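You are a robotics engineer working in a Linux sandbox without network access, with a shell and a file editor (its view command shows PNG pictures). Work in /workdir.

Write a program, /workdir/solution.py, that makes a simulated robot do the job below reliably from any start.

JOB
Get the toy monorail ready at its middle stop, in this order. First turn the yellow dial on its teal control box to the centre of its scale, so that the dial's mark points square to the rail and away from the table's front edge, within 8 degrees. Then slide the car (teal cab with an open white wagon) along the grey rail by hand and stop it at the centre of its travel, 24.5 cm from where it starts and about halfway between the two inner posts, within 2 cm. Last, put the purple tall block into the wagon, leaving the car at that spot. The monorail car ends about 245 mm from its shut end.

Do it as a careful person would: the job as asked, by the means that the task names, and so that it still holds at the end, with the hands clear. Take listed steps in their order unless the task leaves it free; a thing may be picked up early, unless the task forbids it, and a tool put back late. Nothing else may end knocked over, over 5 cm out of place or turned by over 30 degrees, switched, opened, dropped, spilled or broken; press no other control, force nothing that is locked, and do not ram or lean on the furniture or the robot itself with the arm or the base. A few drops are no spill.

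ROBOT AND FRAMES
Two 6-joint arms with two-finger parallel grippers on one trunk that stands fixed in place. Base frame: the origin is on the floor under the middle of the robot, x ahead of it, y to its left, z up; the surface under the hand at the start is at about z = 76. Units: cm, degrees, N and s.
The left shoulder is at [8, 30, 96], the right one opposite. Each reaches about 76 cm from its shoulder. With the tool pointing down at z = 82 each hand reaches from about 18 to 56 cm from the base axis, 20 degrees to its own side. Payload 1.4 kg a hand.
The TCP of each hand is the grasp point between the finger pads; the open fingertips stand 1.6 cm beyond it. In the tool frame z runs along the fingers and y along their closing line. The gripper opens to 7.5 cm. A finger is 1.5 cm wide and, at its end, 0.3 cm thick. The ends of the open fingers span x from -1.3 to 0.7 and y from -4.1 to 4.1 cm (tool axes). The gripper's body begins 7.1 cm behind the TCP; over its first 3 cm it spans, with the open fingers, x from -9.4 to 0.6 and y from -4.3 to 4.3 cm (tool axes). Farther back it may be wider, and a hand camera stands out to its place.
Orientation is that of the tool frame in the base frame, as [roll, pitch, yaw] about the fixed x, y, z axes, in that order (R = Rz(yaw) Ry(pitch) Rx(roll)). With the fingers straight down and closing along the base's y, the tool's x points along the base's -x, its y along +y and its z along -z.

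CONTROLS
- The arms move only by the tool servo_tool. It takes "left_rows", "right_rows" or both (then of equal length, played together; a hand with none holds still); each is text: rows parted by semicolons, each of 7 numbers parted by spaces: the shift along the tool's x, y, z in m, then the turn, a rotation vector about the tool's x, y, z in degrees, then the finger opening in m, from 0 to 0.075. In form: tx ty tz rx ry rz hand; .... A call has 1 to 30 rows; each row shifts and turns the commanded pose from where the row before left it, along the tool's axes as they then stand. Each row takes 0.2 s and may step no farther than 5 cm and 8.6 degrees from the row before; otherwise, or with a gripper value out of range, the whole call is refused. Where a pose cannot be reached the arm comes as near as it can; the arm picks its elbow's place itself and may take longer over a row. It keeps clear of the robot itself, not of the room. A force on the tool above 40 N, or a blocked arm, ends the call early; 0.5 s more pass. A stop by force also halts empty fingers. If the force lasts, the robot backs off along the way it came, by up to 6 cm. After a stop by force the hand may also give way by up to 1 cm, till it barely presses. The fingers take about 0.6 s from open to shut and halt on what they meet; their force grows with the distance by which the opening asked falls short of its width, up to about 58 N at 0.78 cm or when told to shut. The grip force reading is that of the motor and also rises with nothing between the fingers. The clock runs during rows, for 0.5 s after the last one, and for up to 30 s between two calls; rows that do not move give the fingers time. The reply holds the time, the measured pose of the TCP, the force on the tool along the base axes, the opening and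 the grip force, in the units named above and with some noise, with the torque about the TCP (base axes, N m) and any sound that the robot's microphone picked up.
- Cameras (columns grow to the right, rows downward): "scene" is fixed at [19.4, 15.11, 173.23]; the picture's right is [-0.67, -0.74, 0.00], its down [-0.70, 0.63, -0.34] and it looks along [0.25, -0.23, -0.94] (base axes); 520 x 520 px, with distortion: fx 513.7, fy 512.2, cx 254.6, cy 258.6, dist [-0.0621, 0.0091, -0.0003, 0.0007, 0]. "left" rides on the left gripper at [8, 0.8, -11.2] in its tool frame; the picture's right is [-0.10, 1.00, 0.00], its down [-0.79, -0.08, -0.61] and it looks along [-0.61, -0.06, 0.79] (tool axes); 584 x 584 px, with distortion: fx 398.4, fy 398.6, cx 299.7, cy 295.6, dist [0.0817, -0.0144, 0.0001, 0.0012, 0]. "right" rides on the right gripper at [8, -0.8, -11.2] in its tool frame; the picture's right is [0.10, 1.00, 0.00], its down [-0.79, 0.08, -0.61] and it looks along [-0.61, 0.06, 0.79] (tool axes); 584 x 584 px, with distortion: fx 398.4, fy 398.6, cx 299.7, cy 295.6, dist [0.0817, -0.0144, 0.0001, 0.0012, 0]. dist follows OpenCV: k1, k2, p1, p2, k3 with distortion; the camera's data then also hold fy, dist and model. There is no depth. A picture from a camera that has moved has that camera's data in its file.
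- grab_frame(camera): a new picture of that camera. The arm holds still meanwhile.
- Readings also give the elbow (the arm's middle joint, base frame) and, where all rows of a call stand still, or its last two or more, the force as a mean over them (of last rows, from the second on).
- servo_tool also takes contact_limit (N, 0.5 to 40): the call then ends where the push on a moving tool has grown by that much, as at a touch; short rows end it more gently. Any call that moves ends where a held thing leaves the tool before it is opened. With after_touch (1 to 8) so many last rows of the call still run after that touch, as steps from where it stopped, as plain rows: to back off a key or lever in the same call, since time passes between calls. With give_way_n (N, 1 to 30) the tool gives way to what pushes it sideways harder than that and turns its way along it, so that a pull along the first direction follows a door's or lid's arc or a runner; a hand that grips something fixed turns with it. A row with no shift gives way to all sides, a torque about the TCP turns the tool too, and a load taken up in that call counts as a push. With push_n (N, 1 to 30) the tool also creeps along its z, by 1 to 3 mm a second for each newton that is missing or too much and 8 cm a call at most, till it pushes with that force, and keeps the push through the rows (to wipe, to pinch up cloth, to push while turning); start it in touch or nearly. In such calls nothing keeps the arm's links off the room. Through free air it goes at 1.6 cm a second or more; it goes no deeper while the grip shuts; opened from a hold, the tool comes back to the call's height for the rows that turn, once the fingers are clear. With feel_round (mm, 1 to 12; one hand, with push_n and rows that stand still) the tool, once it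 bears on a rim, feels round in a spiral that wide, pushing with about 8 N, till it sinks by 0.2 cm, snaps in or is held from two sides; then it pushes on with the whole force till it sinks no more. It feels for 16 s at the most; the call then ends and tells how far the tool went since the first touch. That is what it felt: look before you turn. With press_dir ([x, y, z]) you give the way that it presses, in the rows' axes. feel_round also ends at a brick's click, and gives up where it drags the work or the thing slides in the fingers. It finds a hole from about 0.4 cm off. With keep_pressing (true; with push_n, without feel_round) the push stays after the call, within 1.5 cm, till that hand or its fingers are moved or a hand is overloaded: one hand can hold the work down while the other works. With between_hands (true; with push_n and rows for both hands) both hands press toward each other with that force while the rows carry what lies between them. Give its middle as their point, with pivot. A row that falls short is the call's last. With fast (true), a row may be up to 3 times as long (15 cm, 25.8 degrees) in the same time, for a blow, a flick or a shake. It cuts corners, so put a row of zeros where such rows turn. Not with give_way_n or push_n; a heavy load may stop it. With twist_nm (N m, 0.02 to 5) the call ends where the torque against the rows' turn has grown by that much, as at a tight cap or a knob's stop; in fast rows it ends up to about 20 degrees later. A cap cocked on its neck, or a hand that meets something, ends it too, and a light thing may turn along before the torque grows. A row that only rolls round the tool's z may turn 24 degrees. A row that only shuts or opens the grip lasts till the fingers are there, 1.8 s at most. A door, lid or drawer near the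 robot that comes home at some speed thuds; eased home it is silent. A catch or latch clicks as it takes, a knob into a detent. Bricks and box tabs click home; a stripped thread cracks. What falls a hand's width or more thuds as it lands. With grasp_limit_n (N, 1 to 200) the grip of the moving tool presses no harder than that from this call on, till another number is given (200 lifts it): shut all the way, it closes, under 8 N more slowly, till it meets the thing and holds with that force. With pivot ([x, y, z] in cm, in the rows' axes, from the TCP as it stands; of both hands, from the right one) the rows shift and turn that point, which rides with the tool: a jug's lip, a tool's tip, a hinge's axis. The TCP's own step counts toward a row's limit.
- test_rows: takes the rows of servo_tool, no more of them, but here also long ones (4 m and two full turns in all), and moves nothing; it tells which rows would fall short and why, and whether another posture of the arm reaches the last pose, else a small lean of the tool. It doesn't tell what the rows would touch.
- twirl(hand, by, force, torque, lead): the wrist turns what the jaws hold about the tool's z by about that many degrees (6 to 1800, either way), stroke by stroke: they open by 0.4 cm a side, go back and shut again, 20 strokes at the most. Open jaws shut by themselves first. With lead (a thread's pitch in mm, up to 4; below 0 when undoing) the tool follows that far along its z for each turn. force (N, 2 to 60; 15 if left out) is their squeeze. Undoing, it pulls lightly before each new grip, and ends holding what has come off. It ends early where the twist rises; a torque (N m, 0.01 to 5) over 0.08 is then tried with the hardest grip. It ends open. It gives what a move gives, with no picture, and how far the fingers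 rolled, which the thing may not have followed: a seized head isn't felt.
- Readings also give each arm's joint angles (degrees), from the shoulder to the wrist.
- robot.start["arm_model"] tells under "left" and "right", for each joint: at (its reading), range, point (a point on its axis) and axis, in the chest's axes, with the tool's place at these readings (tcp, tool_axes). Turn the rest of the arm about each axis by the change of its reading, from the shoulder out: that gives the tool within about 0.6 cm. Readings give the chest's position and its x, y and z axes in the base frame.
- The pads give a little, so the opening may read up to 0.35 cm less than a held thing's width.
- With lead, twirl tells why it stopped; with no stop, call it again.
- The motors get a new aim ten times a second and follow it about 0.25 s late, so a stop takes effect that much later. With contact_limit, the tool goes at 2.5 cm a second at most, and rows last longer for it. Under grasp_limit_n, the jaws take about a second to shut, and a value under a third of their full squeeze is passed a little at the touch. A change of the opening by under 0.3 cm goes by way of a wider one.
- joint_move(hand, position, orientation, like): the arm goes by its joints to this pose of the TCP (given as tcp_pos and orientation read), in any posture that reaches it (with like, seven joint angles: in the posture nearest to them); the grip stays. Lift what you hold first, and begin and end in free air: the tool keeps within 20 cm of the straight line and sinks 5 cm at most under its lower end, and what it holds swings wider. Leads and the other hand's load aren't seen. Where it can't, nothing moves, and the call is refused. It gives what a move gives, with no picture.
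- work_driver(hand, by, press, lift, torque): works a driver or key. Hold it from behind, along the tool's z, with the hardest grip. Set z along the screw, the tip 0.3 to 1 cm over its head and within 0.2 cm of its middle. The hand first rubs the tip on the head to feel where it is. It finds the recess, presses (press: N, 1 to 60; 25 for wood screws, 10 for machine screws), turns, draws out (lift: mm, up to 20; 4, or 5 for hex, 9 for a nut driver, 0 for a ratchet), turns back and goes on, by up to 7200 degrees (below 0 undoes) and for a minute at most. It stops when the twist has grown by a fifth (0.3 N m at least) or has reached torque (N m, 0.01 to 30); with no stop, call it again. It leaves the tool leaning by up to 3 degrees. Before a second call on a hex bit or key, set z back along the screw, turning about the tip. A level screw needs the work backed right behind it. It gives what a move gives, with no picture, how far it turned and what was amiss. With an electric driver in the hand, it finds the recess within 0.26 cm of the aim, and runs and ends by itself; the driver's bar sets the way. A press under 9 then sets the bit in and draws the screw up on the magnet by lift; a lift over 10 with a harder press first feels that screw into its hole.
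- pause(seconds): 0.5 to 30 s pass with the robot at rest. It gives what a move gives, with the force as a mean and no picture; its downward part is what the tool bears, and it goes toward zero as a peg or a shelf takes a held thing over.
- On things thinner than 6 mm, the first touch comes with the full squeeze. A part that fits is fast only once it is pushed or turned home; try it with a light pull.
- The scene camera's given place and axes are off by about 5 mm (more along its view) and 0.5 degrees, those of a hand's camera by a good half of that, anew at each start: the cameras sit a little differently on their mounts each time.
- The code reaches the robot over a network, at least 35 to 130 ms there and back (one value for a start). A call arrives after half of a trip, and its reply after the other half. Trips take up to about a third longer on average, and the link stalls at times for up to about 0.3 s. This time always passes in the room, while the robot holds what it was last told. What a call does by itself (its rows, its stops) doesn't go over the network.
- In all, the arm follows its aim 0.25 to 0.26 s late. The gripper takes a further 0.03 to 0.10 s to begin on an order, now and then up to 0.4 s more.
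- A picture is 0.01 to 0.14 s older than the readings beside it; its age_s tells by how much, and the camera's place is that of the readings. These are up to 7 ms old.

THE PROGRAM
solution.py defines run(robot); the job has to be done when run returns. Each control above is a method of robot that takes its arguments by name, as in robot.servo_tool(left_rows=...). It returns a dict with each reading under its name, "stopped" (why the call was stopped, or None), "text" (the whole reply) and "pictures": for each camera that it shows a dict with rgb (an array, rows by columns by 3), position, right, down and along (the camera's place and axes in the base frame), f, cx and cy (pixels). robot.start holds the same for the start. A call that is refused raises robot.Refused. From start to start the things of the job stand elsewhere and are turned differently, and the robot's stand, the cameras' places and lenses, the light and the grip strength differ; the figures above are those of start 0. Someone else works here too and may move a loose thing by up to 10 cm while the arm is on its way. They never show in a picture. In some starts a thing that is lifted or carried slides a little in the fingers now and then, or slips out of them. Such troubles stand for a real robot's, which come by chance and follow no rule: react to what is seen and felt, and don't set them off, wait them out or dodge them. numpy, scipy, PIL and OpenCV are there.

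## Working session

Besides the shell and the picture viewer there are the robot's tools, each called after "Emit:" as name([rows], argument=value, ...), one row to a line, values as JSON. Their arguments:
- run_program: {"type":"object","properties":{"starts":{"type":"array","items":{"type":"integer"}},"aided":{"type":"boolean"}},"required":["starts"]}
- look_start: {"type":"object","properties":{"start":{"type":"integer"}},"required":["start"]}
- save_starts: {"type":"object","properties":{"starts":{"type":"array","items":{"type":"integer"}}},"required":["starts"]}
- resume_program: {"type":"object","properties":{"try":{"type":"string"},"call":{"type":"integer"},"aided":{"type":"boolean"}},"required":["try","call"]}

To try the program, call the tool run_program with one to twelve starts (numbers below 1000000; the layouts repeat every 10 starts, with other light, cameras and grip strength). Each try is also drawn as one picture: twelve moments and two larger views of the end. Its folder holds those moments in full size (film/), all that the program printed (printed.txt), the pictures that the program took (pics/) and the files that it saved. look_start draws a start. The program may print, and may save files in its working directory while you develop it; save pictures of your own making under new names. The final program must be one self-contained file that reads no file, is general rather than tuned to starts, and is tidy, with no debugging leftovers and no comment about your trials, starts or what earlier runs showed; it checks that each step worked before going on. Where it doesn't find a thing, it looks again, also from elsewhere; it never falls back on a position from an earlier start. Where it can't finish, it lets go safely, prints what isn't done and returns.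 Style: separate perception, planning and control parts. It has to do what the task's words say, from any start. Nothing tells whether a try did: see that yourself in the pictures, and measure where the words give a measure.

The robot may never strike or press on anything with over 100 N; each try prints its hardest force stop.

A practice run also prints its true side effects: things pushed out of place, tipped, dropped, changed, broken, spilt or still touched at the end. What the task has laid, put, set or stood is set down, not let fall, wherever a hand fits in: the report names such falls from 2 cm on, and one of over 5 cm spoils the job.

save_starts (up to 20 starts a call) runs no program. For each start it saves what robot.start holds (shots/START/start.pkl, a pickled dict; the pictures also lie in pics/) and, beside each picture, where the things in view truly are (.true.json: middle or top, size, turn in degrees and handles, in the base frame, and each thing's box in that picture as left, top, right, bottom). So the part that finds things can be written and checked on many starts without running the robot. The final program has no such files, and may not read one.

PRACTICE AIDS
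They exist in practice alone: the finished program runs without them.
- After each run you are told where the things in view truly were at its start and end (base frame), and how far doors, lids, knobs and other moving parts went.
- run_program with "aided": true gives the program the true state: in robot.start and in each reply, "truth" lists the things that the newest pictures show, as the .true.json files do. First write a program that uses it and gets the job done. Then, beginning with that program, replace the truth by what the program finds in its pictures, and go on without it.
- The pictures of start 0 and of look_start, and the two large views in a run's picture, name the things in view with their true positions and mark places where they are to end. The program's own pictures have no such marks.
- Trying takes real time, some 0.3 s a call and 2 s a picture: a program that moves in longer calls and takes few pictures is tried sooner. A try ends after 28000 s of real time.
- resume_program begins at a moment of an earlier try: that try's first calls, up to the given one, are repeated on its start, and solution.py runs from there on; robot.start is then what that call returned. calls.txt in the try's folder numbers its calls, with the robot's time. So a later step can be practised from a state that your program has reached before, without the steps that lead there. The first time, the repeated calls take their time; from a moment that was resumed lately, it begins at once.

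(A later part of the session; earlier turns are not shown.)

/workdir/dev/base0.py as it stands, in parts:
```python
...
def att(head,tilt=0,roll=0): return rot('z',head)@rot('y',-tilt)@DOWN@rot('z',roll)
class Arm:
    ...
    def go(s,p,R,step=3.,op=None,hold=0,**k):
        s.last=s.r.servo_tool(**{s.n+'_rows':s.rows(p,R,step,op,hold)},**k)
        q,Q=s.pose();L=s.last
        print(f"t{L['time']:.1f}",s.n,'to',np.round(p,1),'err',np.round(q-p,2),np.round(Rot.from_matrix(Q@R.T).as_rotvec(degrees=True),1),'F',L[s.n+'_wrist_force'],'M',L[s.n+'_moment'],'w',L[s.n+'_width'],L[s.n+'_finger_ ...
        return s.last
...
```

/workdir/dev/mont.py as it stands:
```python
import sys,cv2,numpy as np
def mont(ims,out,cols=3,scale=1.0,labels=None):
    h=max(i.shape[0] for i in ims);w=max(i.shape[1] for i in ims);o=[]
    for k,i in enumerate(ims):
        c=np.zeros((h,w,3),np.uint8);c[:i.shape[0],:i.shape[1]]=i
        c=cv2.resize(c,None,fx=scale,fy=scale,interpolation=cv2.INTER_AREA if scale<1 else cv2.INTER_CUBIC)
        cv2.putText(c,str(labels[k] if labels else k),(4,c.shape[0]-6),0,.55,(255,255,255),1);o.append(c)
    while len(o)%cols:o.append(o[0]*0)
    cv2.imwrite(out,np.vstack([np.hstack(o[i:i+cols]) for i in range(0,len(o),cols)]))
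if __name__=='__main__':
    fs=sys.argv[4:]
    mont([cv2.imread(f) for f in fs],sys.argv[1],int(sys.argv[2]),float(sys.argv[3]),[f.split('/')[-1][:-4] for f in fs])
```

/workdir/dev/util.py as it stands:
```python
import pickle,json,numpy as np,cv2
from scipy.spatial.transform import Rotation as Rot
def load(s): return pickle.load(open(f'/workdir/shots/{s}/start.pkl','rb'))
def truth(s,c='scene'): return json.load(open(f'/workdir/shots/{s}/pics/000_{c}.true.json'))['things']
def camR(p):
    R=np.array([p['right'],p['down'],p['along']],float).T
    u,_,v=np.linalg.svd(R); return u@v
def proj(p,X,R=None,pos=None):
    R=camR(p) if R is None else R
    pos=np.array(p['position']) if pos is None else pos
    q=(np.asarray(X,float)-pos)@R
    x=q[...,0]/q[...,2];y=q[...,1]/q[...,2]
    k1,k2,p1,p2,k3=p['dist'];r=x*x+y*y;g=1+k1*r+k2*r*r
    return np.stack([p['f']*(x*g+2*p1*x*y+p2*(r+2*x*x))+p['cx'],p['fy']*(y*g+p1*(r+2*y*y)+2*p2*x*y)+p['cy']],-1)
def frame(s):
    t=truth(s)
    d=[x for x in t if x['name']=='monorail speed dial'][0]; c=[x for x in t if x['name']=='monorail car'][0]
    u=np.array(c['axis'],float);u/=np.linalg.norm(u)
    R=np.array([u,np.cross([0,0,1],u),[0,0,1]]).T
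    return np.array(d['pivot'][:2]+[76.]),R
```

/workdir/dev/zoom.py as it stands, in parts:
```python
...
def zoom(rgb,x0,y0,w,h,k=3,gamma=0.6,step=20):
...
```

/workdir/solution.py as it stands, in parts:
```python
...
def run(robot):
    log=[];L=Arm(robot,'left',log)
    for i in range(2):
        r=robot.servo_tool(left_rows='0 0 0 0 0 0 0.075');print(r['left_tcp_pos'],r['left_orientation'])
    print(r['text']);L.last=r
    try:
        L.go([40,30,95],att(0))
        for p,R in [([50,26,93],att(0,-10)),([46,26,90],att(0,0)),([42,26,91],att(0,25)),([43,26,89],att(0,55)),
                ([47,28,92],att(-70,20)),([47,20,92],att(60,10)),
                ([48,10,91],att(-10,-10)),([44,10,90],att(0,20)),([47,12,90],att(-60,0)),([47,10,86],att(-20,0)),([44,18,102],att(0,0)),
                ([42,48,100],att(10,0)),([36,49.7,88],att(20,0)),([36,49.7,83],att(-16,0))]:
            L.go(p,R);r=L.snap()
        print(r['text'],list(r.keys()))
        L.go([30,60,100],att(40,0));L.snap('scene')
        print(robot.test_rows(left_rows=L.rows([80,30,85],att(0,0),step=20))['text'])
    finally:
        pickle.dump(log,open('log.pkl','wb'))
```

View /workdir/dev/a.png

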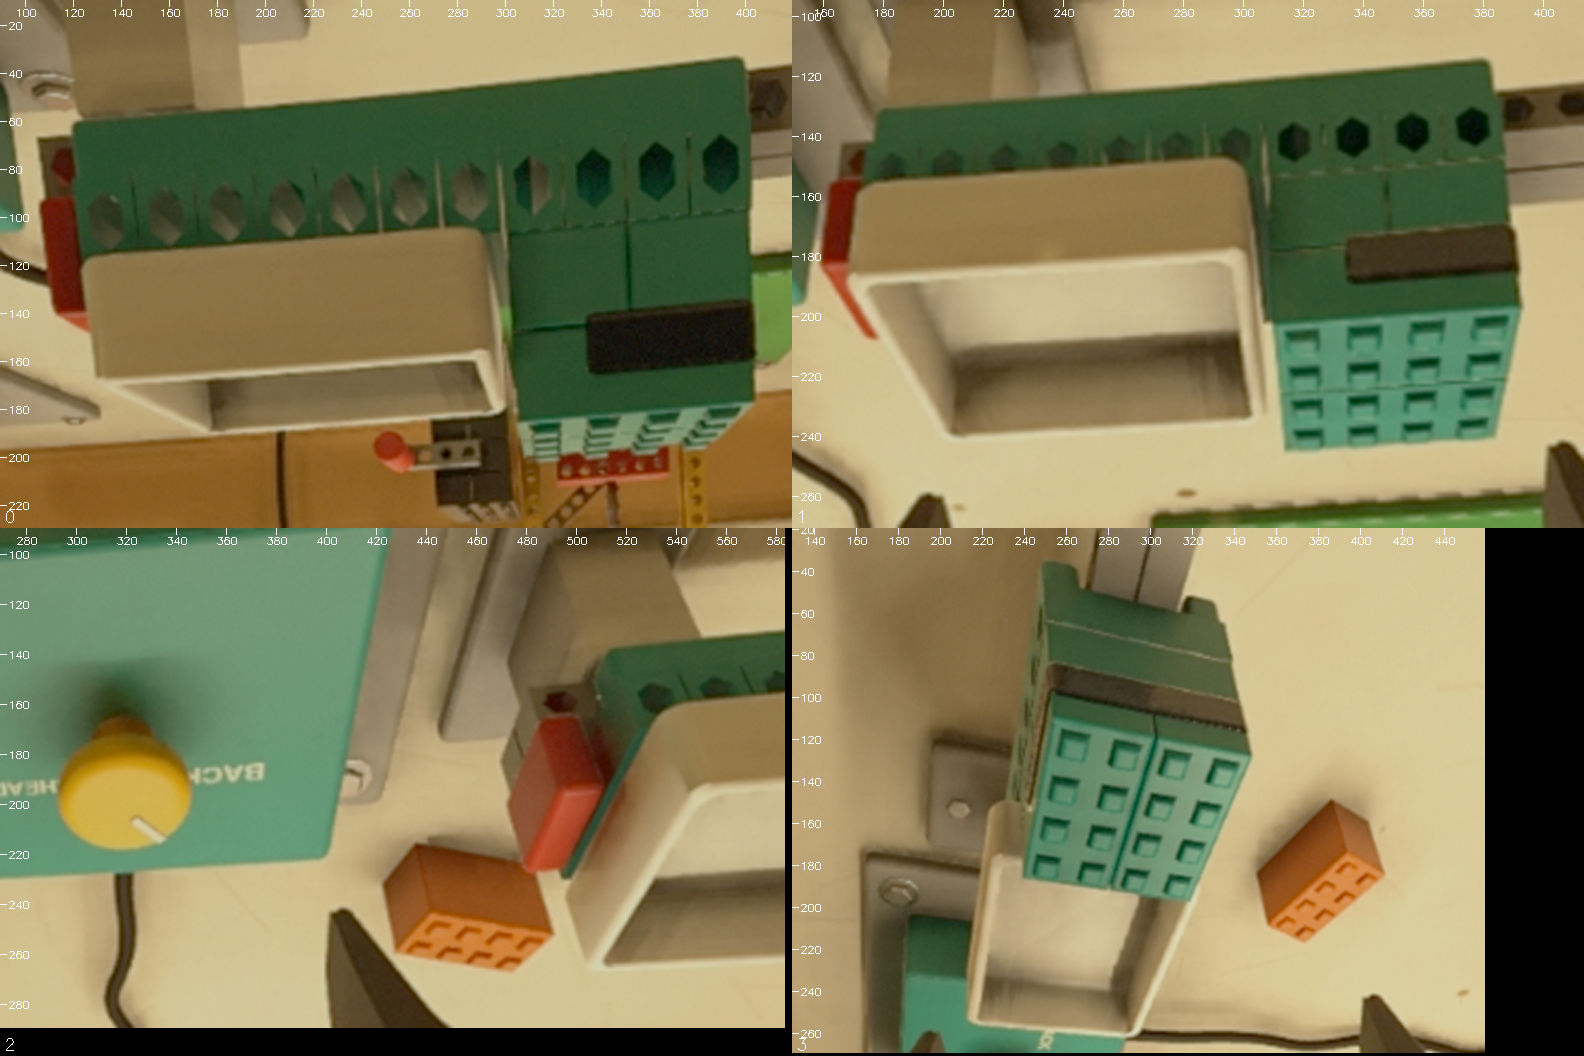

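```bash
cd /workdir && cat > dev/ba.py <<'E'
import sys;sys.path.insert(0,'dev')
from util import *
from scipy.optimize import least_squares
L=pickle.load(open('runs/002_start5/log.pkl','rb'))
P=[list(r['pictures'].values())[0] for _,r in L]
O,F=frame(5)
z3=lambda x,y:(90+x/2.4-.5,10+y/2.4-.5)
z2=lambda x,y:(150+(x-792)/3-.5,95+y/3-.5)
z7=lambda x,y:(270+x/2.5-.5,90+(y-528)/2.5-.5)
z4=lambda x,y:(130+(x-792)/2.1-.5,20+(y-528)/2.1-.5)
par=dict(cf=20.8,cr=16.8,cw=2,ct=10,hb=5,hr=9.8,hw=2,ht=7,wr=9.2,wf=15.6,ww=2.5,wt=9.4,wb=7,bl=5,bn=4,bf=-4,bt=4,bb=.5,dt=6.6,ut=8,u0=8,u1=9,uw=1.2,rt=6,rw=1,mr=1.2,m0=.5)
obs=[(3,'hr,hw,hb',z3(72,122)),(3,'cf,hw,hb',z3(744,56)),(3,'cf,cw,ct',z3(754,402)),(3,'cr,cw,ct',z3(518,421)),(3,'cr,-cw,ct',z3(526,462)),(3,'cf,-cw,ct',z3(711,448)),
(3,'wr,ww,wt',z3(94,378)),(3,'wf,ww,wt',z3(492,348)),(3,'wr,ww,wb',z3(82,256)),(3,'wf,ww,wb',z3(484,226)),(3,'wr,-ww,wt',z3(198,434)),(3,'wf,-ww,wt',z3(505,413)),(3,'cr,cw,ht',z3(510,232)),(3,'cf,cw,ht',z3(750,209)),
(2,'hr,hw,hb',z2(877,110)),(2,'cf,hw,hb',z2(1490,58)),(2,'cf,cw,ct',z2(1521,305)),(2,'cr,cw,ct',z2(1272,322)),(2,'cr,-cw,ct',z2(1284,451)),(2,'cf,-cw,ct',z2(1497,436)),(2,'wr,ww,wt',z2(848,277)),(2,'wf,ww,wt',z2(1255,247)),(2,'wr,-ww,wt',z2(944,441)),(2,'wf,-ww,wt',z2(1268,421)),(2,'cr,cw,ht',z2(1268,176)),(2,'cf,cw,ht',z2(1506,160)),
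(4,'cf,cw,ct',z4(1053,690)),(4,'cf,-cw,ct',z4(1253,744)),(4,'cr,cw,ct',z4(1023,877)),(4,'cr,-cw,ct',z4(1188,901)),(4,'cf,hw,hb',z4(1041,560)),(4,'cf,-hw,hb',z4(1214,600)),(4,'wr,ww,wt',z4(967,1020)),(4,'wr,-ww,wt',z4(1138,1040)),(4,'cf,rw,rt',z4(1092,592)),(4,'cf,-rw,rt',z4(1181,611)),
(0,'cr,cw,ct',(266,191)),(0,'cf,cw,ct',(337,185)),(0,'cf,-cw,ct',(339,248)),(0,'cr,-cw,ct',(271,253)),(0,'wr,ww,wt',(135,177)),(0,'wf,ww,wt',(260,166)),(0,'wf,-ww,wt',(267,252)),(0,'wr,-ww,wt',(162,261)),(0,'0,0,dt',(21,208)),(0,'bl,bf,bt',(132,247)),(0,'bl,bn,bt',(82,116)),
(7,'0,0,dt',z7(125,803)),(7,'bl,bf,bt',z7(329,858)),(7,'-bl,bf,bt',(245,231)),(7,'bl,bn,bt',(426,86)),(7,'-bl,bn,bt',(208,105)),(7,'bl,bn,bb',(419,46)),(7,'wr,ww,wt',z7(688,787)),(7,'wr,-ww,wt',z7(591,972)),(7,'hr,hw,hb',z7(607,648)),(7,'u0,uw,ut',z7(570,782)),(7,'u1,uw,ut',z7(604,780)),(7,'u0,-uw,ut',z7(527,872)),(7,'u1,-uw,ut',z7(559,869)),(7,'mr*.643,-mr*.766,dt',z7(163,840)),(7,'m0*.643,-m0*.766,dt',z7(135,820)),
(8,'0,0,dt',(287,204)),(8,'bl,bf,bt',(397,137)),(8,'-bl,bf,bt',(318,274)),(8,'bl,bn,bt',(243,50)),(8,'-bl,bn,bt',(188,234)),
(9,'0,0,dt',(316,221)),(9,'bl,bf,bt',(443,232)),(9,'-bl,bf,bt',(268,298)),(9,'bl,bn,bt',(388,42)),(9,'-bl,bn,bt',(170,162)),
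]
ids=sorted({o[0] for o in obs});names=list(par)
def res(x):
    v=dict(zip(names,x));r=[];e=x[len(names):].reshape(-1,6)
    for i,s,uv in obs:
        k=e[ids.index(i)];t=np.array(L[i][0]['left_tcp_pos']);E=Rot.from_rotvec(k[3:],degrees=True).as_matrix()
        X=O+F@np.array(eval(s,{},v),float)
        r+=list(proj(P[i],X,E@camR(P[i]),t+k[:3]+E@(P[i]['position']-t))-uv)
    r+=list(((e-e.mean(0))/[.5,.5,.5,2,2,2]).ravel())+[(v['bt']-4)*100,((v['wr']+v['wf'])/2-12.4)*20,(v['cf']-v['cr']-3.98)*30]
    return np.array(r)
s=least_squares(res,np.r_[list(par.values()),np.zeros(6*len(ids))],loss='soft_l1')
print({k:round(float(v),2) for k,v in zip(names,s.x)},np.abs(s.fun).mean());print(np.c_[ids,s.x[len(names):].reshape(-1,6)].round(2))
E
python3 dev/ba.py
```

```text
{'cf': 19.94, 'cr': 15.98, 'cw': 1.94, 'ct': 10.11, 'hb': 4.86, 'hr': 9.06, 'hw': 1.97, 'ht': 7.07, 'wr': 9.14, 'wf': 15.67, 'ww': 2.54, 'wt': 9.01, 'wb': 7.16, 'bl': 4.95, 'bn': 4.37, 'bf': -4.4, 'bt': 4.0, 'bb': 0.93, 'dt': 6.07, 'ut': 7.41, 'u0': 8.11, 'u1': 8.69, 'uw': 1.22, 'rt': 5.81, 'rw': 0.97, 'mr': 1.29, 'm0': 0.4} 0.7260154986622421
[[ 0.   -0.51 -0.32  0.4   0.05 -3.48  1.47]
 [ 2.   -0.53 -0.4   0.7  -0.36 -2.68  0.65]
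 [ 3.   -0.77 -0.32  1.04 -0.72 -1.83  0.78]
 [ 4.   -0.13 -0.08  0.64  1.35 -2.65  0.33]
 [ 7.   -0.68 -0.47  0.44 -2.35 -2.43  0.07]
 [ 8.   -0.53 -0.7   0.33  0.02 -3.02  0.57]
 [ 9.   -0.56 -0.59  0.25 -1.19 -1.96  0.05]]
```

Emit:
save_starts(starts=[20,21,22,23,24,25,26,27,28,29,30,31,32,33,34,35,36,37,38,39])

```text
shots/20: start.pkl, pics/000_scene.true.json, pics/000_right.true.json, pics/000_left.true.json
shots/21: start.pkl, pics/000_scene.true.json, pics/000_right.true.json, pics/000_left.true.json
shots/22: start.pkl, pics/000_scene.true.json, pics/000_right.true.json, pics/000_left.true.json
shots/23: start.pkl, pics/000_scene.true.json, pics/000_right.true.json, pics/000_left.true.json
shots/24: start.pkl, pics/000_scene.true.json, pics/000_right.true.json, pics/000_left.true.json
shots/25: start.pkl, pics/000_scene.true.json, pics/000_right.true.json, pics/000_left.true.json
shots/26: start.pkl, pics/000_scene.true.json, pics/000_right.true.json, pics/000_left.true.json
shots/27: start.pkl, pics/000_scene.true.json, pics/000_right.true.json, pics/000_left.true.json
shots/28: start.pkl, pics/000_scene.true.json, pics/000_right.true.json, pics/000_left.true.json
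shots/29: start.pkl, pics/000_scene.true.json, pics/000_right.true.json, pics/000_left.true.json
shots/30: start.pkl, pics/000_scene.true.json, pics/000_right.true.json, pics/000_left.true.json
shots/31: start.pkl, pics/000_scene.true.json, pics/000_right.true.json, pics/000_left.true.json
shots/32: start.pkl, pics/000_scene.true.json, pics/000_right.true.json, pics/000_left.true.json
shots/33: start.pkl, pics/000_scene.true.json, pics/000_right.true.json, pics/000_left.true.json
shots/34: start.pkl, pics/000_scene.true.json, pics/000_right.true.json, pics/000_left.true.json
shots/35: start.pkl, pics/000_scene.true.json, pics/000_right.true.json, pics/000_left.true.json
shots/36: start.pkl, pics/000_scene.true.json, pics/000_right.true.json, pics/000_left.true.json
shots/37: start.pkl, pics/000_scene.true.json, pics/000_right.true.json, pics/000_left.true.json
shots/38: start.pkl, pics/000_scene.true.json, pics/000_right.true.json, pics/000_left.true.json
shots/39: start.pkl, pics/000_scene.true.json, pics/000_right.true.json, pics/000_left.true.json
```

Emit:
save_starts(starts=[40,41,42,43,44,45,46,47,48,49,50,51,52,53,54,55,56,57,58,59])

```text
shots/40: start.pkl, pics/000_scene.true.json, pics/000_right.true.json, pics/000_left.true.json
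shots/41: start.pkl, pics/000_scene.true.json, pics/000_right.true.json, pics/000_left.true.json
shots/42: start.pkl, pics/000_scene.true.json, pics/000_right.true.json, pics/000_left.true.json
shots/43: start.pkl, pics/000_scene.true.json, pics/000_right.true.json, pics/000_left.true.json
shots/44: start.pkl, pics/000_scene.true.json, pics/000_right.true.json, pics/000_left.true.json
shots/45: start.pkl, pics/000_scene.true.json, pics/000_right.true.json, pics/000_left.true.json
shots/46: start.pkl, pics/000_scene.true.json, pics/000_right.true.json, pics/000_left.true.json
shots/47: start.pkl, pics/000_scene.true.json, pics/000_right.true.json, pics/000_left.true.json
shots/48: start.pkl, pics/000_scene.true.json, pics/000_right.true.json, pics/000_left.true.json
shots/49: start.pkl, pics/000_scene.true.json, pics/000_right.true.json, pics/000_left.true.json
shots/50: start.pkl, pics/000_scene.true.json, pics/000_right.true.json, pics/000_left.true.json
shots/51: start.pkl, pics/000_scene.true.json, pics/000_right.true.json, pics/000_left.true.json
shots/52: start.pkl, pics/000_scene.true.json, pics/000_right.true.json, pics/000_left.true.json
shots/53: start.pkl, pics/000_scene.true.json, pics/000_right.true.json, pics/000_left.true.json
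shots/54: start.pkl, pics/000_scene.true.json, pics/000_right.true.json, pics/000_left.true.json
shots/55: start.pkl, pics/000_scene.true.json, pics/000_right.true.json, pics/000_left.true.json
shots/56: start.pkl, pics/000_scene.true.json, pics/000_right.true.json, pics/000_left.true.json
shots/57: start.pkl, pics/000_scene.true.json, pics/000_right.true.json, pics/000_left.true.json
shots/58: start.pkl, pics/000_scene.true.json, pics/000_right.true.json, pics/000_left.true.json
shots/59: start.pkl, pics/000_scene.true.json, pics/000_right.true.json, pics/000_left.true.json
```

```bash
cd /workdir && cat > dev/col.py <<'E'
import sys;sys.path.insert(0,'dev')
from util import *;from mont import *
S={}
ims=[]
for s in range(60):
    d=load(s);O,F=frame(s);t=truth(s);p=d['pictures']['scene'];im=cv2.blur(np.array(p['rgb']).astype(np.float32),(3,3))
    blk=[x for x in truth(s%10) if 'block' in x['name']][0]
    pts=dict(box=O+F@[2.5,3,4],cab=O+F@[18,0,10.1],dial=O+F@[0,.3,6.1],purple=np.array(blk['centre'])+[0,0,1.2],tableF=O+F@[-8,8,0],tableB=O+F@[25,-10,0],wagon=O+F@[12.4,0,7.4],green=O+F@[20,-20.5,.3],floor=O+F@[30,30,0],rail=O+F@[40,0,5.8])
    for x in t:
        if x['name']=='40 mm tall block' and (F.T@(x['centre']-O))[1]>0: pts['blue']=np.array(x['centre'])+[0,0,1.4]
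    for k,X in pts.items():
        u,v=np.round(proj(p,X)+np.median([(np.array(x['box'][:2])+x['box'][2:])/2-proj(p,x['centre']) for x in t if 'block' in x['name']],0)).astype(int)
        if 0<=u<520 and 0<=v<520:S.setdefault(k,[]).append(im[v,u])
        elif k in('purple','rail'):print('out',s,k)
    U,V=np.meshgrid(np.arange(55,-10,-.17),np.arange(-9,19,.17))
    uv=proj(p,O+np.stack([U,V,U*0+5],-1)@F.T).astype(np.float32)
    ims.append(cv2.remap(np.array(p['rgb'])[...,::-1],uv[...,0],uv[...,1],cv2.INTER_LINEAR))
for k,v in S.items():
    v=np.array(v)+4;q=lambda a:np.percentile(a,[0,5,50,95,100]).round(2)
    print(k.ljust(7),'max',q(v.max(1)).astype(int),'G/R',q(np.log(v[:,1]/v[:,0])),'B/G',q(np.log(v[:,2]/v[:,1])))
mont(ims[20:],'dev/a.png',4,1,list(range(20,60)))
E
python3 dev/col.py
```

```text
Traceback (most recent call last):
  File "/workdir/dev/col.py", line 12, in <module>
    u,v=np.round(proj(p,X)+np.median([(np.array(x['box'][:2])+x['box'][2:])/2-proj(p,x['centre']) for x in t if 'block' in x['name']],0)).astype(int)
                                                ~^^^^^^^
KeyError: 'box'
```

View /workdir/dev/a.png

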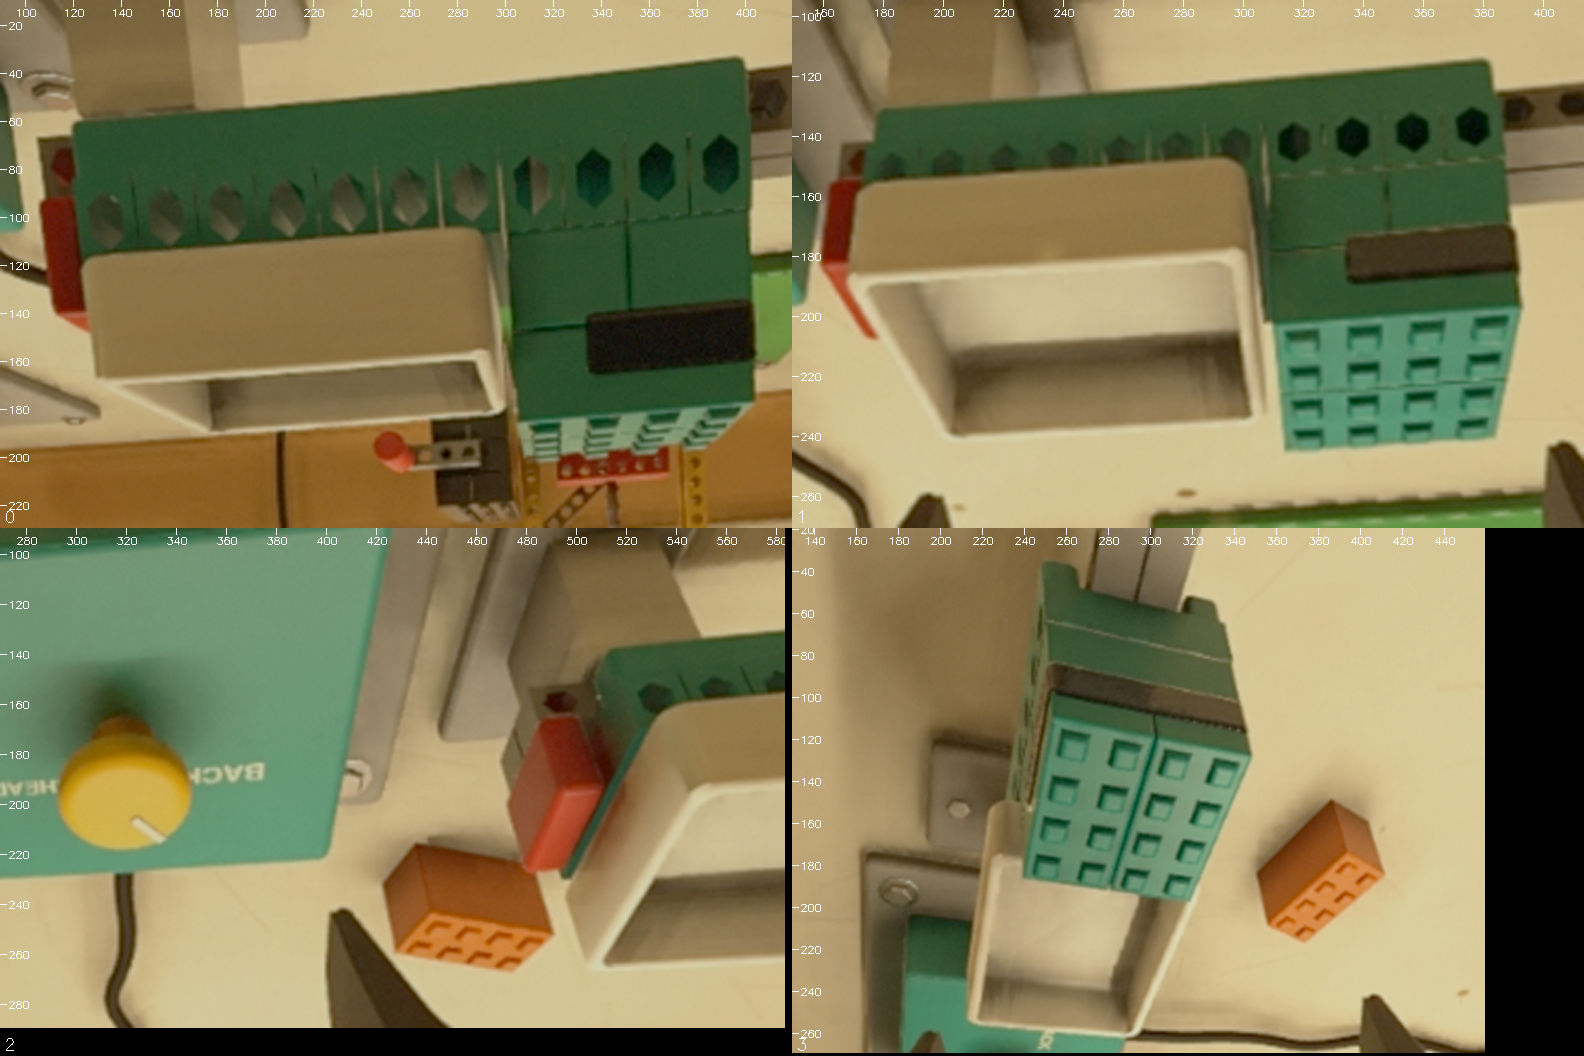

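```bash
cd /workdir && sed -i "s/for x in t if 'block' in x\['name'\]\],0)/for x in t if 'block' in x['name'] and 'box' in x],0)/" dev/col.py && python3 dev/col.py
```

```text
box     max [ 97 106 137 156 172] G/R [0.24 0.26 0.45 0.71 0.79] B/G [-0.54 -0.5  -0.45 -0.4  -0.37]
cab     max [ 48  71 132 158 171] G/R [-0.33 -0.29  0.39  0.62  0.81] B/G [-0.52 -0.5  -0.43 -0.38 -0.34]
dial    max [202 207 249 258 259] G/R [-0.6  -0.56 -0.4  -0.19 -0.18] B/G [-3.44 -3.27 -1.68 -0.98 -0.8 ]
purple  max [ 66  74  96 123 137] G/R [-0.82 -0.79 -0.68 -0.52 -0.37] B/G [-0.21  0.06  0.26  0.43  0.43]
tableF  max [162 175 212 250 256] G/R [-0.37 -0.34 -0.29 -0.24 -0.21] B/G [-0.63 -0.6  -0.55 -0.5  -0.48]
tableB  max [ 65 213 254 258 259] G/R [-0.31 -0.27 -0.17 -0.01  0.  ] B/G [-0.61 -0.55 -0.47 -0.38 -0.24]
wagon   max [209 214 250 258 259] G/R [-0.29 -0.24 -0.18 -0.09 -0.02] B/G [-0.5  -0.46 -0.42 -0.36 -0.28]
green   max [102 225 255 259 259] G/R [-0.93 -0.23 -0.12 -0.    0.  ] B/G [-1.83 -0.54 -0.44 -0.33 -0.14]
floor   max [ 36  51 120 222 252] G/R [-0.8  -0.74 -0.64 -0.41 -0.22] B/G [-1.17 -1.11 -0.99 -0.67 -0.41]
rail    max [135 140 177 217 233] G/R [-0.32 -0.31 -0.25 -0.21 -0.16] B/G [-0.52 -0.49 -0.42 -0.38 -0.33]
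blue    max [ 58  63  84 103 107] G/R [-0.05 -0.04  0.13  0.34  0.36] B/G [0.01 0.07 0.21 0.33 0.36]
```

View /workdir/dev/a.png

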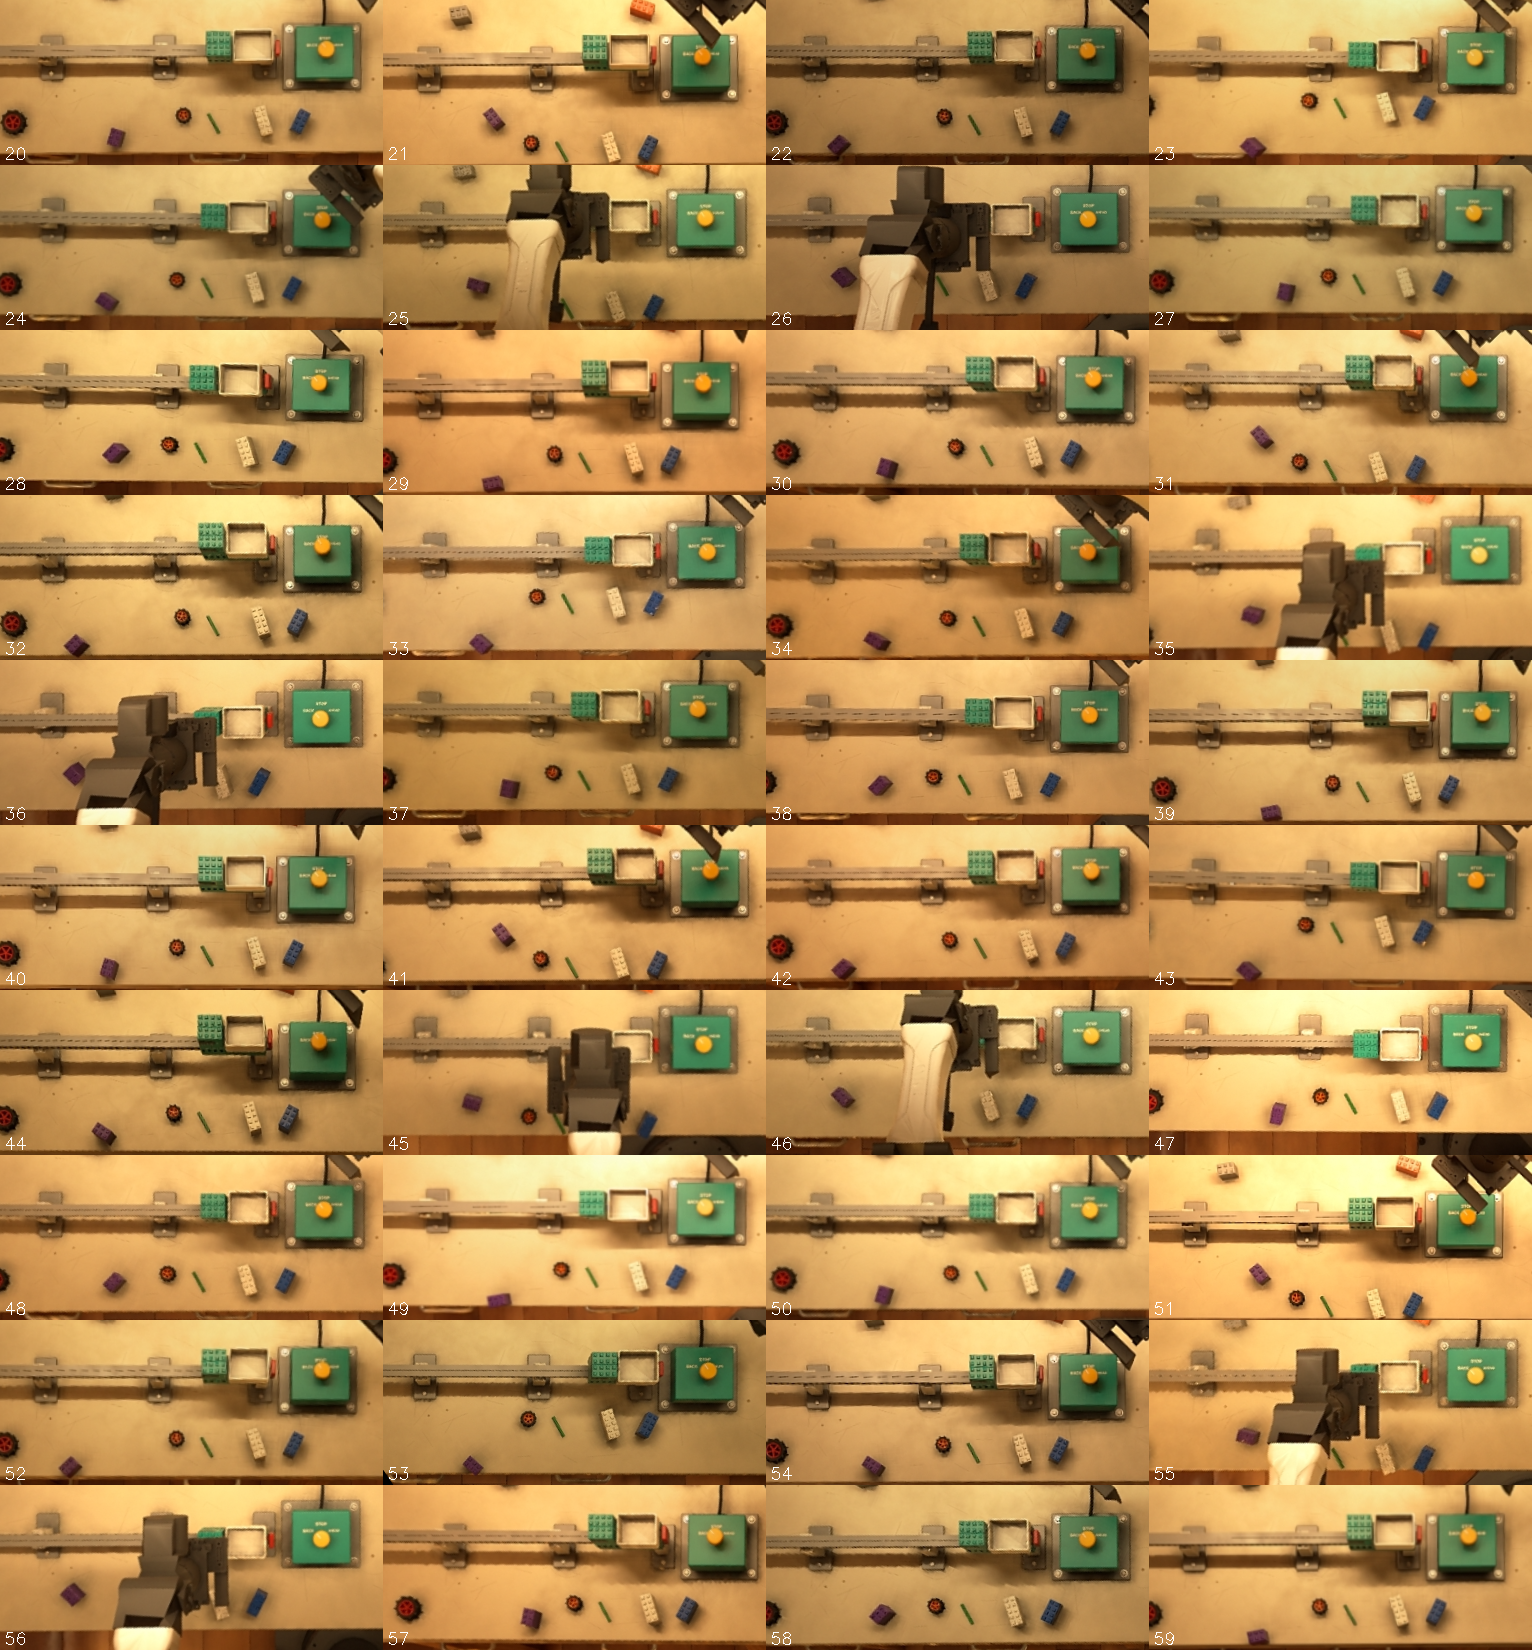

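```bash
cd /workdir && cat dev/base0.py > solution.py; cat >> solution.py <<'E'
def run(robot):
    log=[];L=Arm(robot,'left',log);R=Arm(robot,'right',log)
    def snap(c):
        R.last=robot.pause(seconds=.5);R.snap(c)
    try:
        L.go([36,30,96],att(0));R.go([36,-30,96],att(0))
        L.go([16,47,96],att(60));R.go([16,-47,96],att(-60));snap('scene')
        L.go([34,30,96],att(0));R.go([34,-30,96],att(0))
        L.go([36,14,96],att(-30));R.go([30,-2,97],att(60,60));snap('right')
        L.go([36,14,96],att(60));snap('right');snap('left')
        L.go([36,14,96],att(60),op=0,hold=3);snap('right');snap('left')
        L.go([36,14,96],att(60),op=3,hold=3);snap('left')
    finally:
        pickle.dump(log,open('log.pkl','wb'))
E
```

```text
(no output)
```

Emit:
run_program(starts=[26], aided=true)

```text
start 26: the program ran to its end; ended at 30 s after 25 calls; force stops 0; side effects: none; picture: runs/005_start26/film.png
truly, at the start (base frame, cm): monorail speed dial middle [47.0, 10.0, 81.4], turned to -40.0 degrees (shut -60.0, open 60.0); monorail car middle [47.0, 25.3, 83.1], slid to 0.0 (shut 0.0, open 49.0); 30 mm tall block middle [36.9, 53.3, 77.5], turned 44.0 degrees; monorail wagon top [47.0, 22.4, 83.4], turned -90.0 degrees; 50 mm tall block middle [35.4, 27.7, 77.5], turned -163.0 degrees; 47 mm gear middle [36.0, -30.0, 76.4], turned -180.0 degrees; 40 mm tall block middle [35.3, 21.2, 77.5], turned 153.0 degrees; 40 mm axle middle [35.2, 36.4, 76.3], turned 29.0 degrees; 30 mm tall block middle [52.0, -28.1, 77.5], turned -100.0 degrees; 30 mm tall block middle [50.0, -22.1, 77.5], turned -92.0 degrees; 30 mm building block middle [36.0, -18.1, 76.8], turned -180.0 degrees; 28 mm wheel middle [36.6, 41.7, 76.7],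 turned -77.0 degrees; 30 mm tall block middle [52.0, -16.1, 77.5], turned -84.0 degrees; 27 mm gear middle [36.0, -10.0, 76.4], turned -180.0 degrees; 40 mm tall block middle [60.0, 21.9, 77.5], turned -110.0 degrees; test table second drawer middle [49.8, 29.0, 66.0], slid to 0.0 (shut 0.0, open 33.0)
truly, at the end (base frame, cm): monorail speed dial middle [47.0, 10.0, 81.4], turned to -40.0 degrees (shut -60.0, open 60.0); monorail car middle [47.0, 25.3, 83.1], slid to 0.0 (shut 0.0, open 49.0); 30 mm tall block middle [36.9, 53.3, 77.5], turned 44.0 degrees; monorail wagon top [47.0, 22.4, 83.4], turned -90.0 degrees; 40 mm tall block middle [35.3, 21.2, 77.5], turned 153.0 degrees; 27 mm gear middle [36.0, -10.0, 76.4], turned -180.0 degrees; 50 mm tall block middle [35.4, 27.7, 77.5], turned -163.0 degrees; 40 mm axle middle [35.2, 36.4, 76.3], turned 29.0 degrees; 40 mm tall block middle [60.0, 21.9, 77.5], turned -110.0 degrees; 28 mm wheel middle [36.6, 41.7, 76.7], turned -77.0 degrees; test table second drawer middle [49.8, 29.0, 66.0], slid to 0.0 (shut 0.0, open 33.0); test table third drawer middle [49.8, -19.0, 66.0], slid to 0.0 (shut 0.0, open 33.0); model lift crank middle [73.0, 20.4, 82.2], turned to -0.0 degrees (shut 0.0, open 360.0)
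truly, parts that move: monorail speed dial turns from -60 (shut) to 60 (open) degrees: -40 at the start, -40 to -40 on the way, -40 at the end; monorail car slides from 0 (shut) to 490 (open) mm: 0 at the start, 0 to 0 on the way, 0 at the end; test table second drawer slides from 0 (shut) to 330 (open) mm: 0 at the start, 0 to 0 on the way, 0 at the end; test table third drawer slides from 0 (shut) to 330 (open) mm: 0 at the start, 0 to 0 on the way, 0 at the end; colour sorter sort button slides from 0 (shut) to 3 (open) mm: -0 at the start, -0 to -0 on the way, -0 at the end; model lift crank turns from 0 (shut) to 360 (open) degrees: -0 at the start, -0 to -0 on the way, -0 at the end
t1.2 left to [36 30 96] err [-0.14 -0.16 -0.41] [-0.2  0.8 -0.3] F [-3.8, 0.1, -2.9] M [-0.1, -0.03, -0.03] w 7.5 0.1 [0.2, 16.3, 0.0, 91.5, 72.9, 89.8, -0.1] None []
t2.4 right to [ 36 -30  96] err [-0.2   0.04 -0.5 ] [0.3 1.1 0.1] F [-1.0, -0.2, -1.8] M [0.03, -0.02, 0.02] w 7.51 0.0 [-0.1, 16.5, 0.0, 91.5, 73.1, 89.7, -0.2] None []
t4.7 left to [16 47 96] err [0.12 0.18 0.25] [ 0.9 -0.5  0.4] F [0.1, 0.9, -0.6] M [0.06, 0.07, 0.01] w 7.5 0.1 [-59.6, -7.1, 0.0, 115.0, 71.1, 90.0, 0.7] None []
t7.1 right to [ 16 -47  96] err [0.56 0.2  0.16] [-0.6 -0.8 -0.1] F [-1.1, 4.3, -2.4] M [-0.05, -0.06, -0.05] w 7.51 0.2 [-58.5, -7.1, 0.0, 115.3, 70.9, 89.6, 1.6] None []
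t10.6 left to [34 30 96] err [-0.21 -0.16  0.32] [-0.7 -0.7  0.2] F [-4.5, -0.7, -2.6] M [-0.06, -0.05, 0.01] w 7.5 0.1 [-0.1, 10.3, 0.0, 97.0, 72.0, 89.3, 0.1] None []
t12.9 right to [ 34 -30  96] err [-0.91  0.14  0.3 ] [ 0.5 -0.3 -0.4] F [-6.4, 0.4, -2.7] M [0.03, -0.06, -0.03] w 7.51 0.0 [-0.1, 9.2, 0.0, 98.5, 72.1, 89.5, 0.4] None []
t14.7 left to [36 14 96] err [-0.23  0.04  0.06] [-0.5  0.2 -0. ] F [-5.9, 3.5, -2.9] M [-0.06, -0.03, 0.03] w 7.5 0.1 [28.2, 24.4, 0.0, 79.2, 76.3, 89.5, -1.8] None []
t17.6 right to [30 -2 97] err [ 0.69 -0.36  0.24] [-0.2 -0.1 -0.2] F [0.8, -0.2, 2.3] M [-0.07, 0.08, -0.01] w 7.51 0.0 [42.8, -15.2, 0.0, 138.1, -1.7, 75.6, -8.8] None []
t21.9 left to [36 14 96] err [ 0.22 -0.19 -0.39] [ 0.6  0.7 -0.6] F [-2.7, 1.4, -1.2] M [-0.06, -0.02, -0.06] w 7.5 0.0 [21.1, 17.5, 0.0, 89.7, 73.6, 90.3, 80.4] None []
t25.6 left to [36 14 96] err [ 0.13  0.05 -0.01] [ 0.2 -0.1  0. ] F [3.0, -2.4, 1.2] M [0.04, 0.03, -0.04] w 0.0 42.7 [20.7, 16.2, 0.0, 90.6, 73.2, 90.2, 80.6] None []
t29.2 left to [36 14 96] err [ 0.07  0.1  -0.03] [0.  0.1 0.1] F [4.5, -1.2, 1.2] M [0.05, 0.0, 0.0] w 3.0 0.0 [20.6, 16.0, 0.0, 90.8, 73.2, 90.1, 80.7] None []
```

```bash
cd /workdir && python3 -c "
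import sys,glob;sys.path.insert(0,'dev')
from mont import *;from util import *
L=pickle.load(open(glob.glob('runs/*_start26/log.pkl')[0],'rb'))
ims=[]
for st,r in L:
    c,p=list(r['pictures'].items())[0]
    im=(255*(np.array(p['rgb'])[...,::-1]/255.)**.55).astype(np.uint8).copy()
    if c!='scene':
        R=Rot.from_euler('xyz',st['left_orientation'],degrees=True).as_matrix();t=np.array(st['left_tcp_pos'])
        for X in [(0,0,0),(0,3.75,1.6),(0,-3.75,1.6),(.6,0,-7.1),(-9.4,0,-7.1)]+[(8,.8,-11.2)]*(c=='right'):
            cv2.circle(im,tuple(np.round(proj(p,t+R@X)).astype(int).tolist()),2,(0,255,0),-1)
    ims.append(im)
mont([ims[i] for i in (0,1,2,4,5,6)],'dev/a.png')
"
```

```text
(no output)
```

View /workdir/dev/a.png

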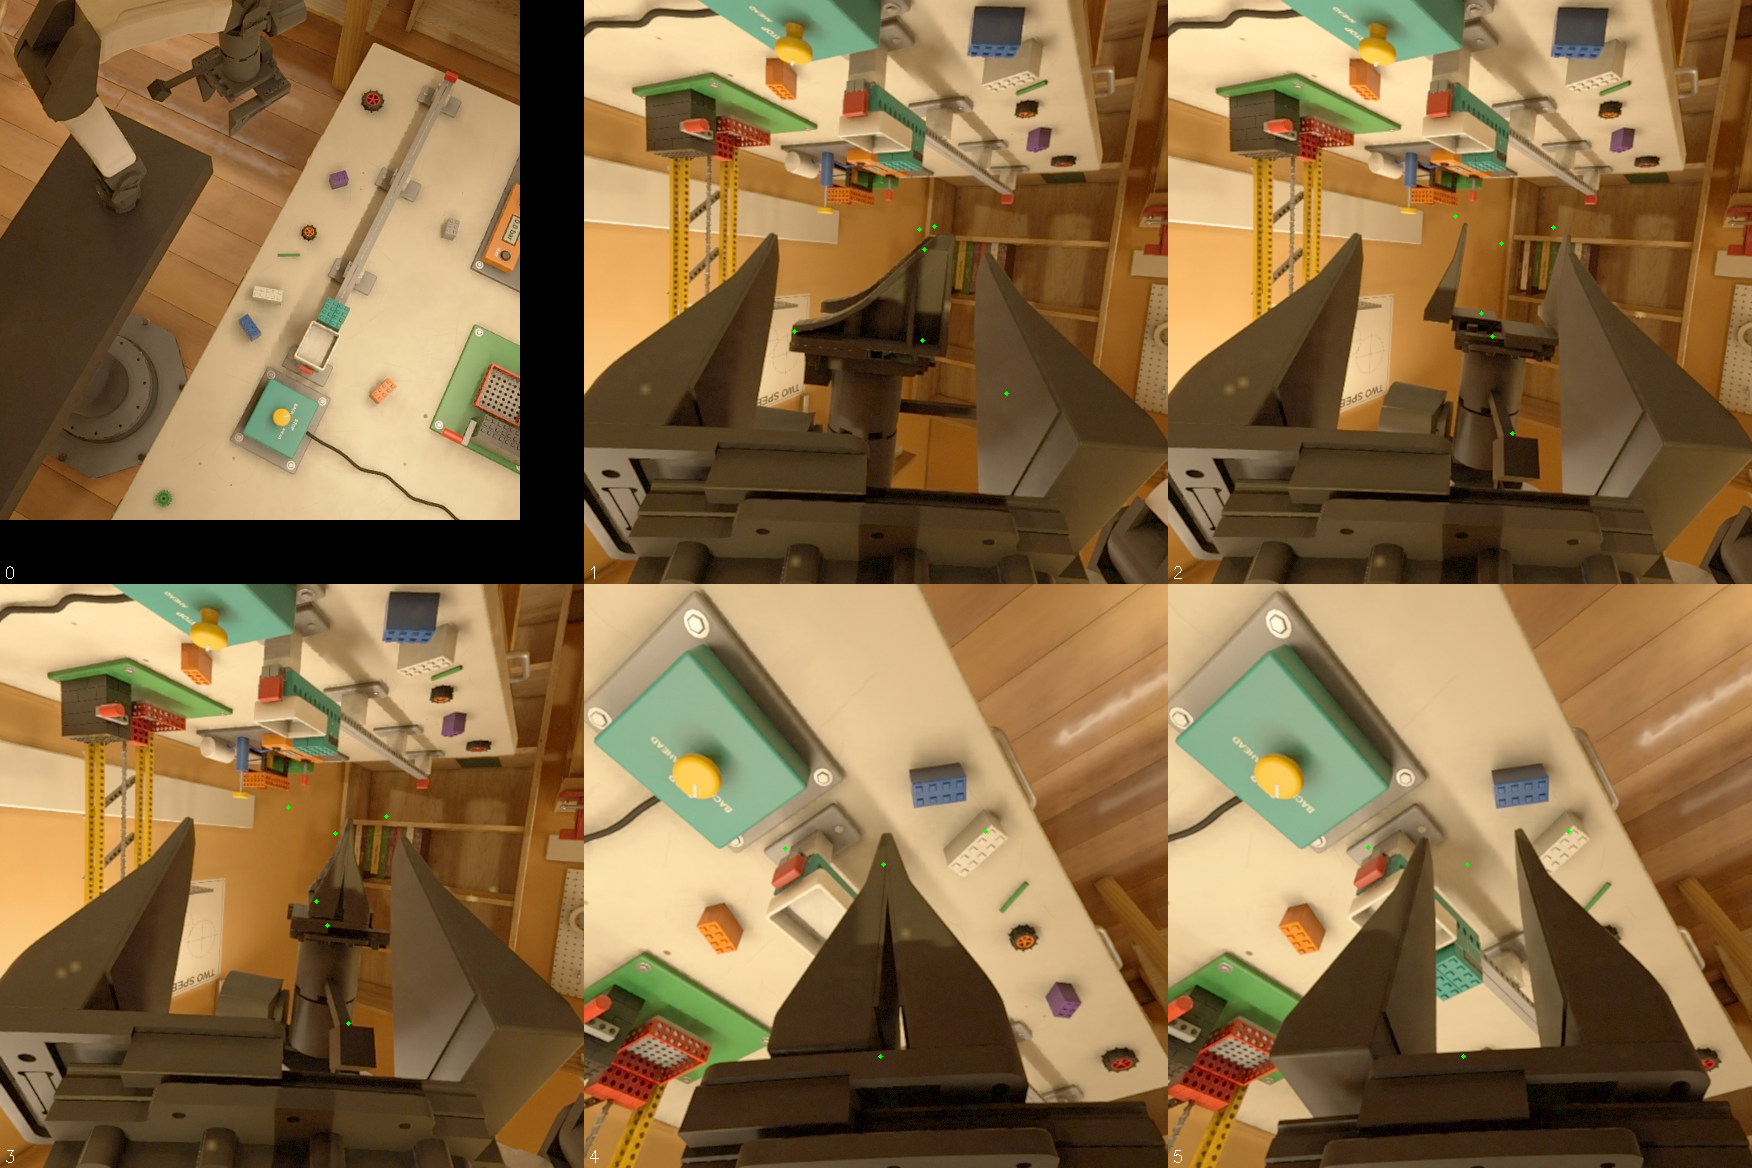

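```bash
cd /workdir && cat > dev/fing.py <<'E'
import sys,glob;sys.path.insert(0,'dev')
from util import *;from mont import *;from zoom import *
def rays(p,uv):
    K=np.array([[p['f'],0,p['cx']],[0,p['fy'],p['cy']],[0,0,1]])
    n=cv2.undistortPoints(np.array(uv,float).reshape(-1,1,2),K,np.array(p['dist'])).reshape(-1,2)
    return np.c_[n,np.ones(len(n))]@camR(p).T
Z=np.array([1.4,1.2,.8,.4,0,-.5,-1,-1.5,-2,-3,-4,-5,-6]);out={};tips={}
for s in range(60):
    d=load(s)
    for h in ('left','right'):
        if h=='left' and s%10 not in(5,6):continue
        p=d['pictures'][h];R=Rot.from_euler('xyz',d[h+'_orientation'],degrees=True).as_matrix();c=(p['position']-np.array(d[h+'_tcp_pos']))@R
        g=np.array(p['rgb']).max(2);m=(g<0.5*np.percentile(g,80)).astype(np.uint8)
        for sg in(-1,1):
            u0,v0=proj(p,d[h+'_tcp_pos']+R@[.5,sg*3.85,1.6]).astype(int)
            u=int(proj(p,d[h+'_tcp_pos']+R@[.5,sg*4,-5])[0]);O=[];I=[]
            for v in range(400,v0-30,-1):
                if not m[v,u]:break
                a=b=u
                while a>0 and m[v,a-1]:a-=1
                while b<583 and m[v,b+1]:b+=1
                u=int(np.clip(u,a+1,b-1)) if b-a>12 else (a+b)//2
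                O.append((a-.5,v) if sg<0 else (b+.5,v));I.append((b+.5,v) if sg<0 else (a-.5,v))
            if len(O)<100 or abs(O[-1][0]-I[-1][0])>8 or abs(O[-1][1]-v0)>25:continue
            r=rays(p,O)@R;X=c+r*((.6-c[0])/r[:,:1]);r=rays(p,I)@R;Y=c+r*((sg*3.75-c[1])/r[:,1:2])
            tips.setdefault((h,sg),[]).append(X[-1]);k=np.argsort(Y[:,2])
            out.setdefault((h,sg),[]).append([np.interp(Z,X[:,2],sg*X[:,1]-3.75),np.interp(Z,Y[k,2],Y[k,0])])
np.set_printoptions(linewidth=200,suppress=True);print(Z)
for k in out:print(k,len(out[k]),np.median(tips[k],0).round(2),np.std(tips[k],0).round(2));print(np.median(out[k],0).round(2))
L=pickle.load(open('runs/005_start26/log.pkl','rb'));I=[list(r['pictures'].values())[0]['rgb'] for _,r in L]
mont([zoom(I[1],200,210,180,150,3,.45),zoom(I[6],215,230,180,150,3,.5),zoom(I[2],240,205,180,150,3,.5)],'dev/a.png')
E
python3 dev/fing.py
```

```text
[ 1.4  1.2  0.8  0.4  0.  -0.5 -1.  -1.5 -2.  -3.  -4.  -5.  -6. ]
```

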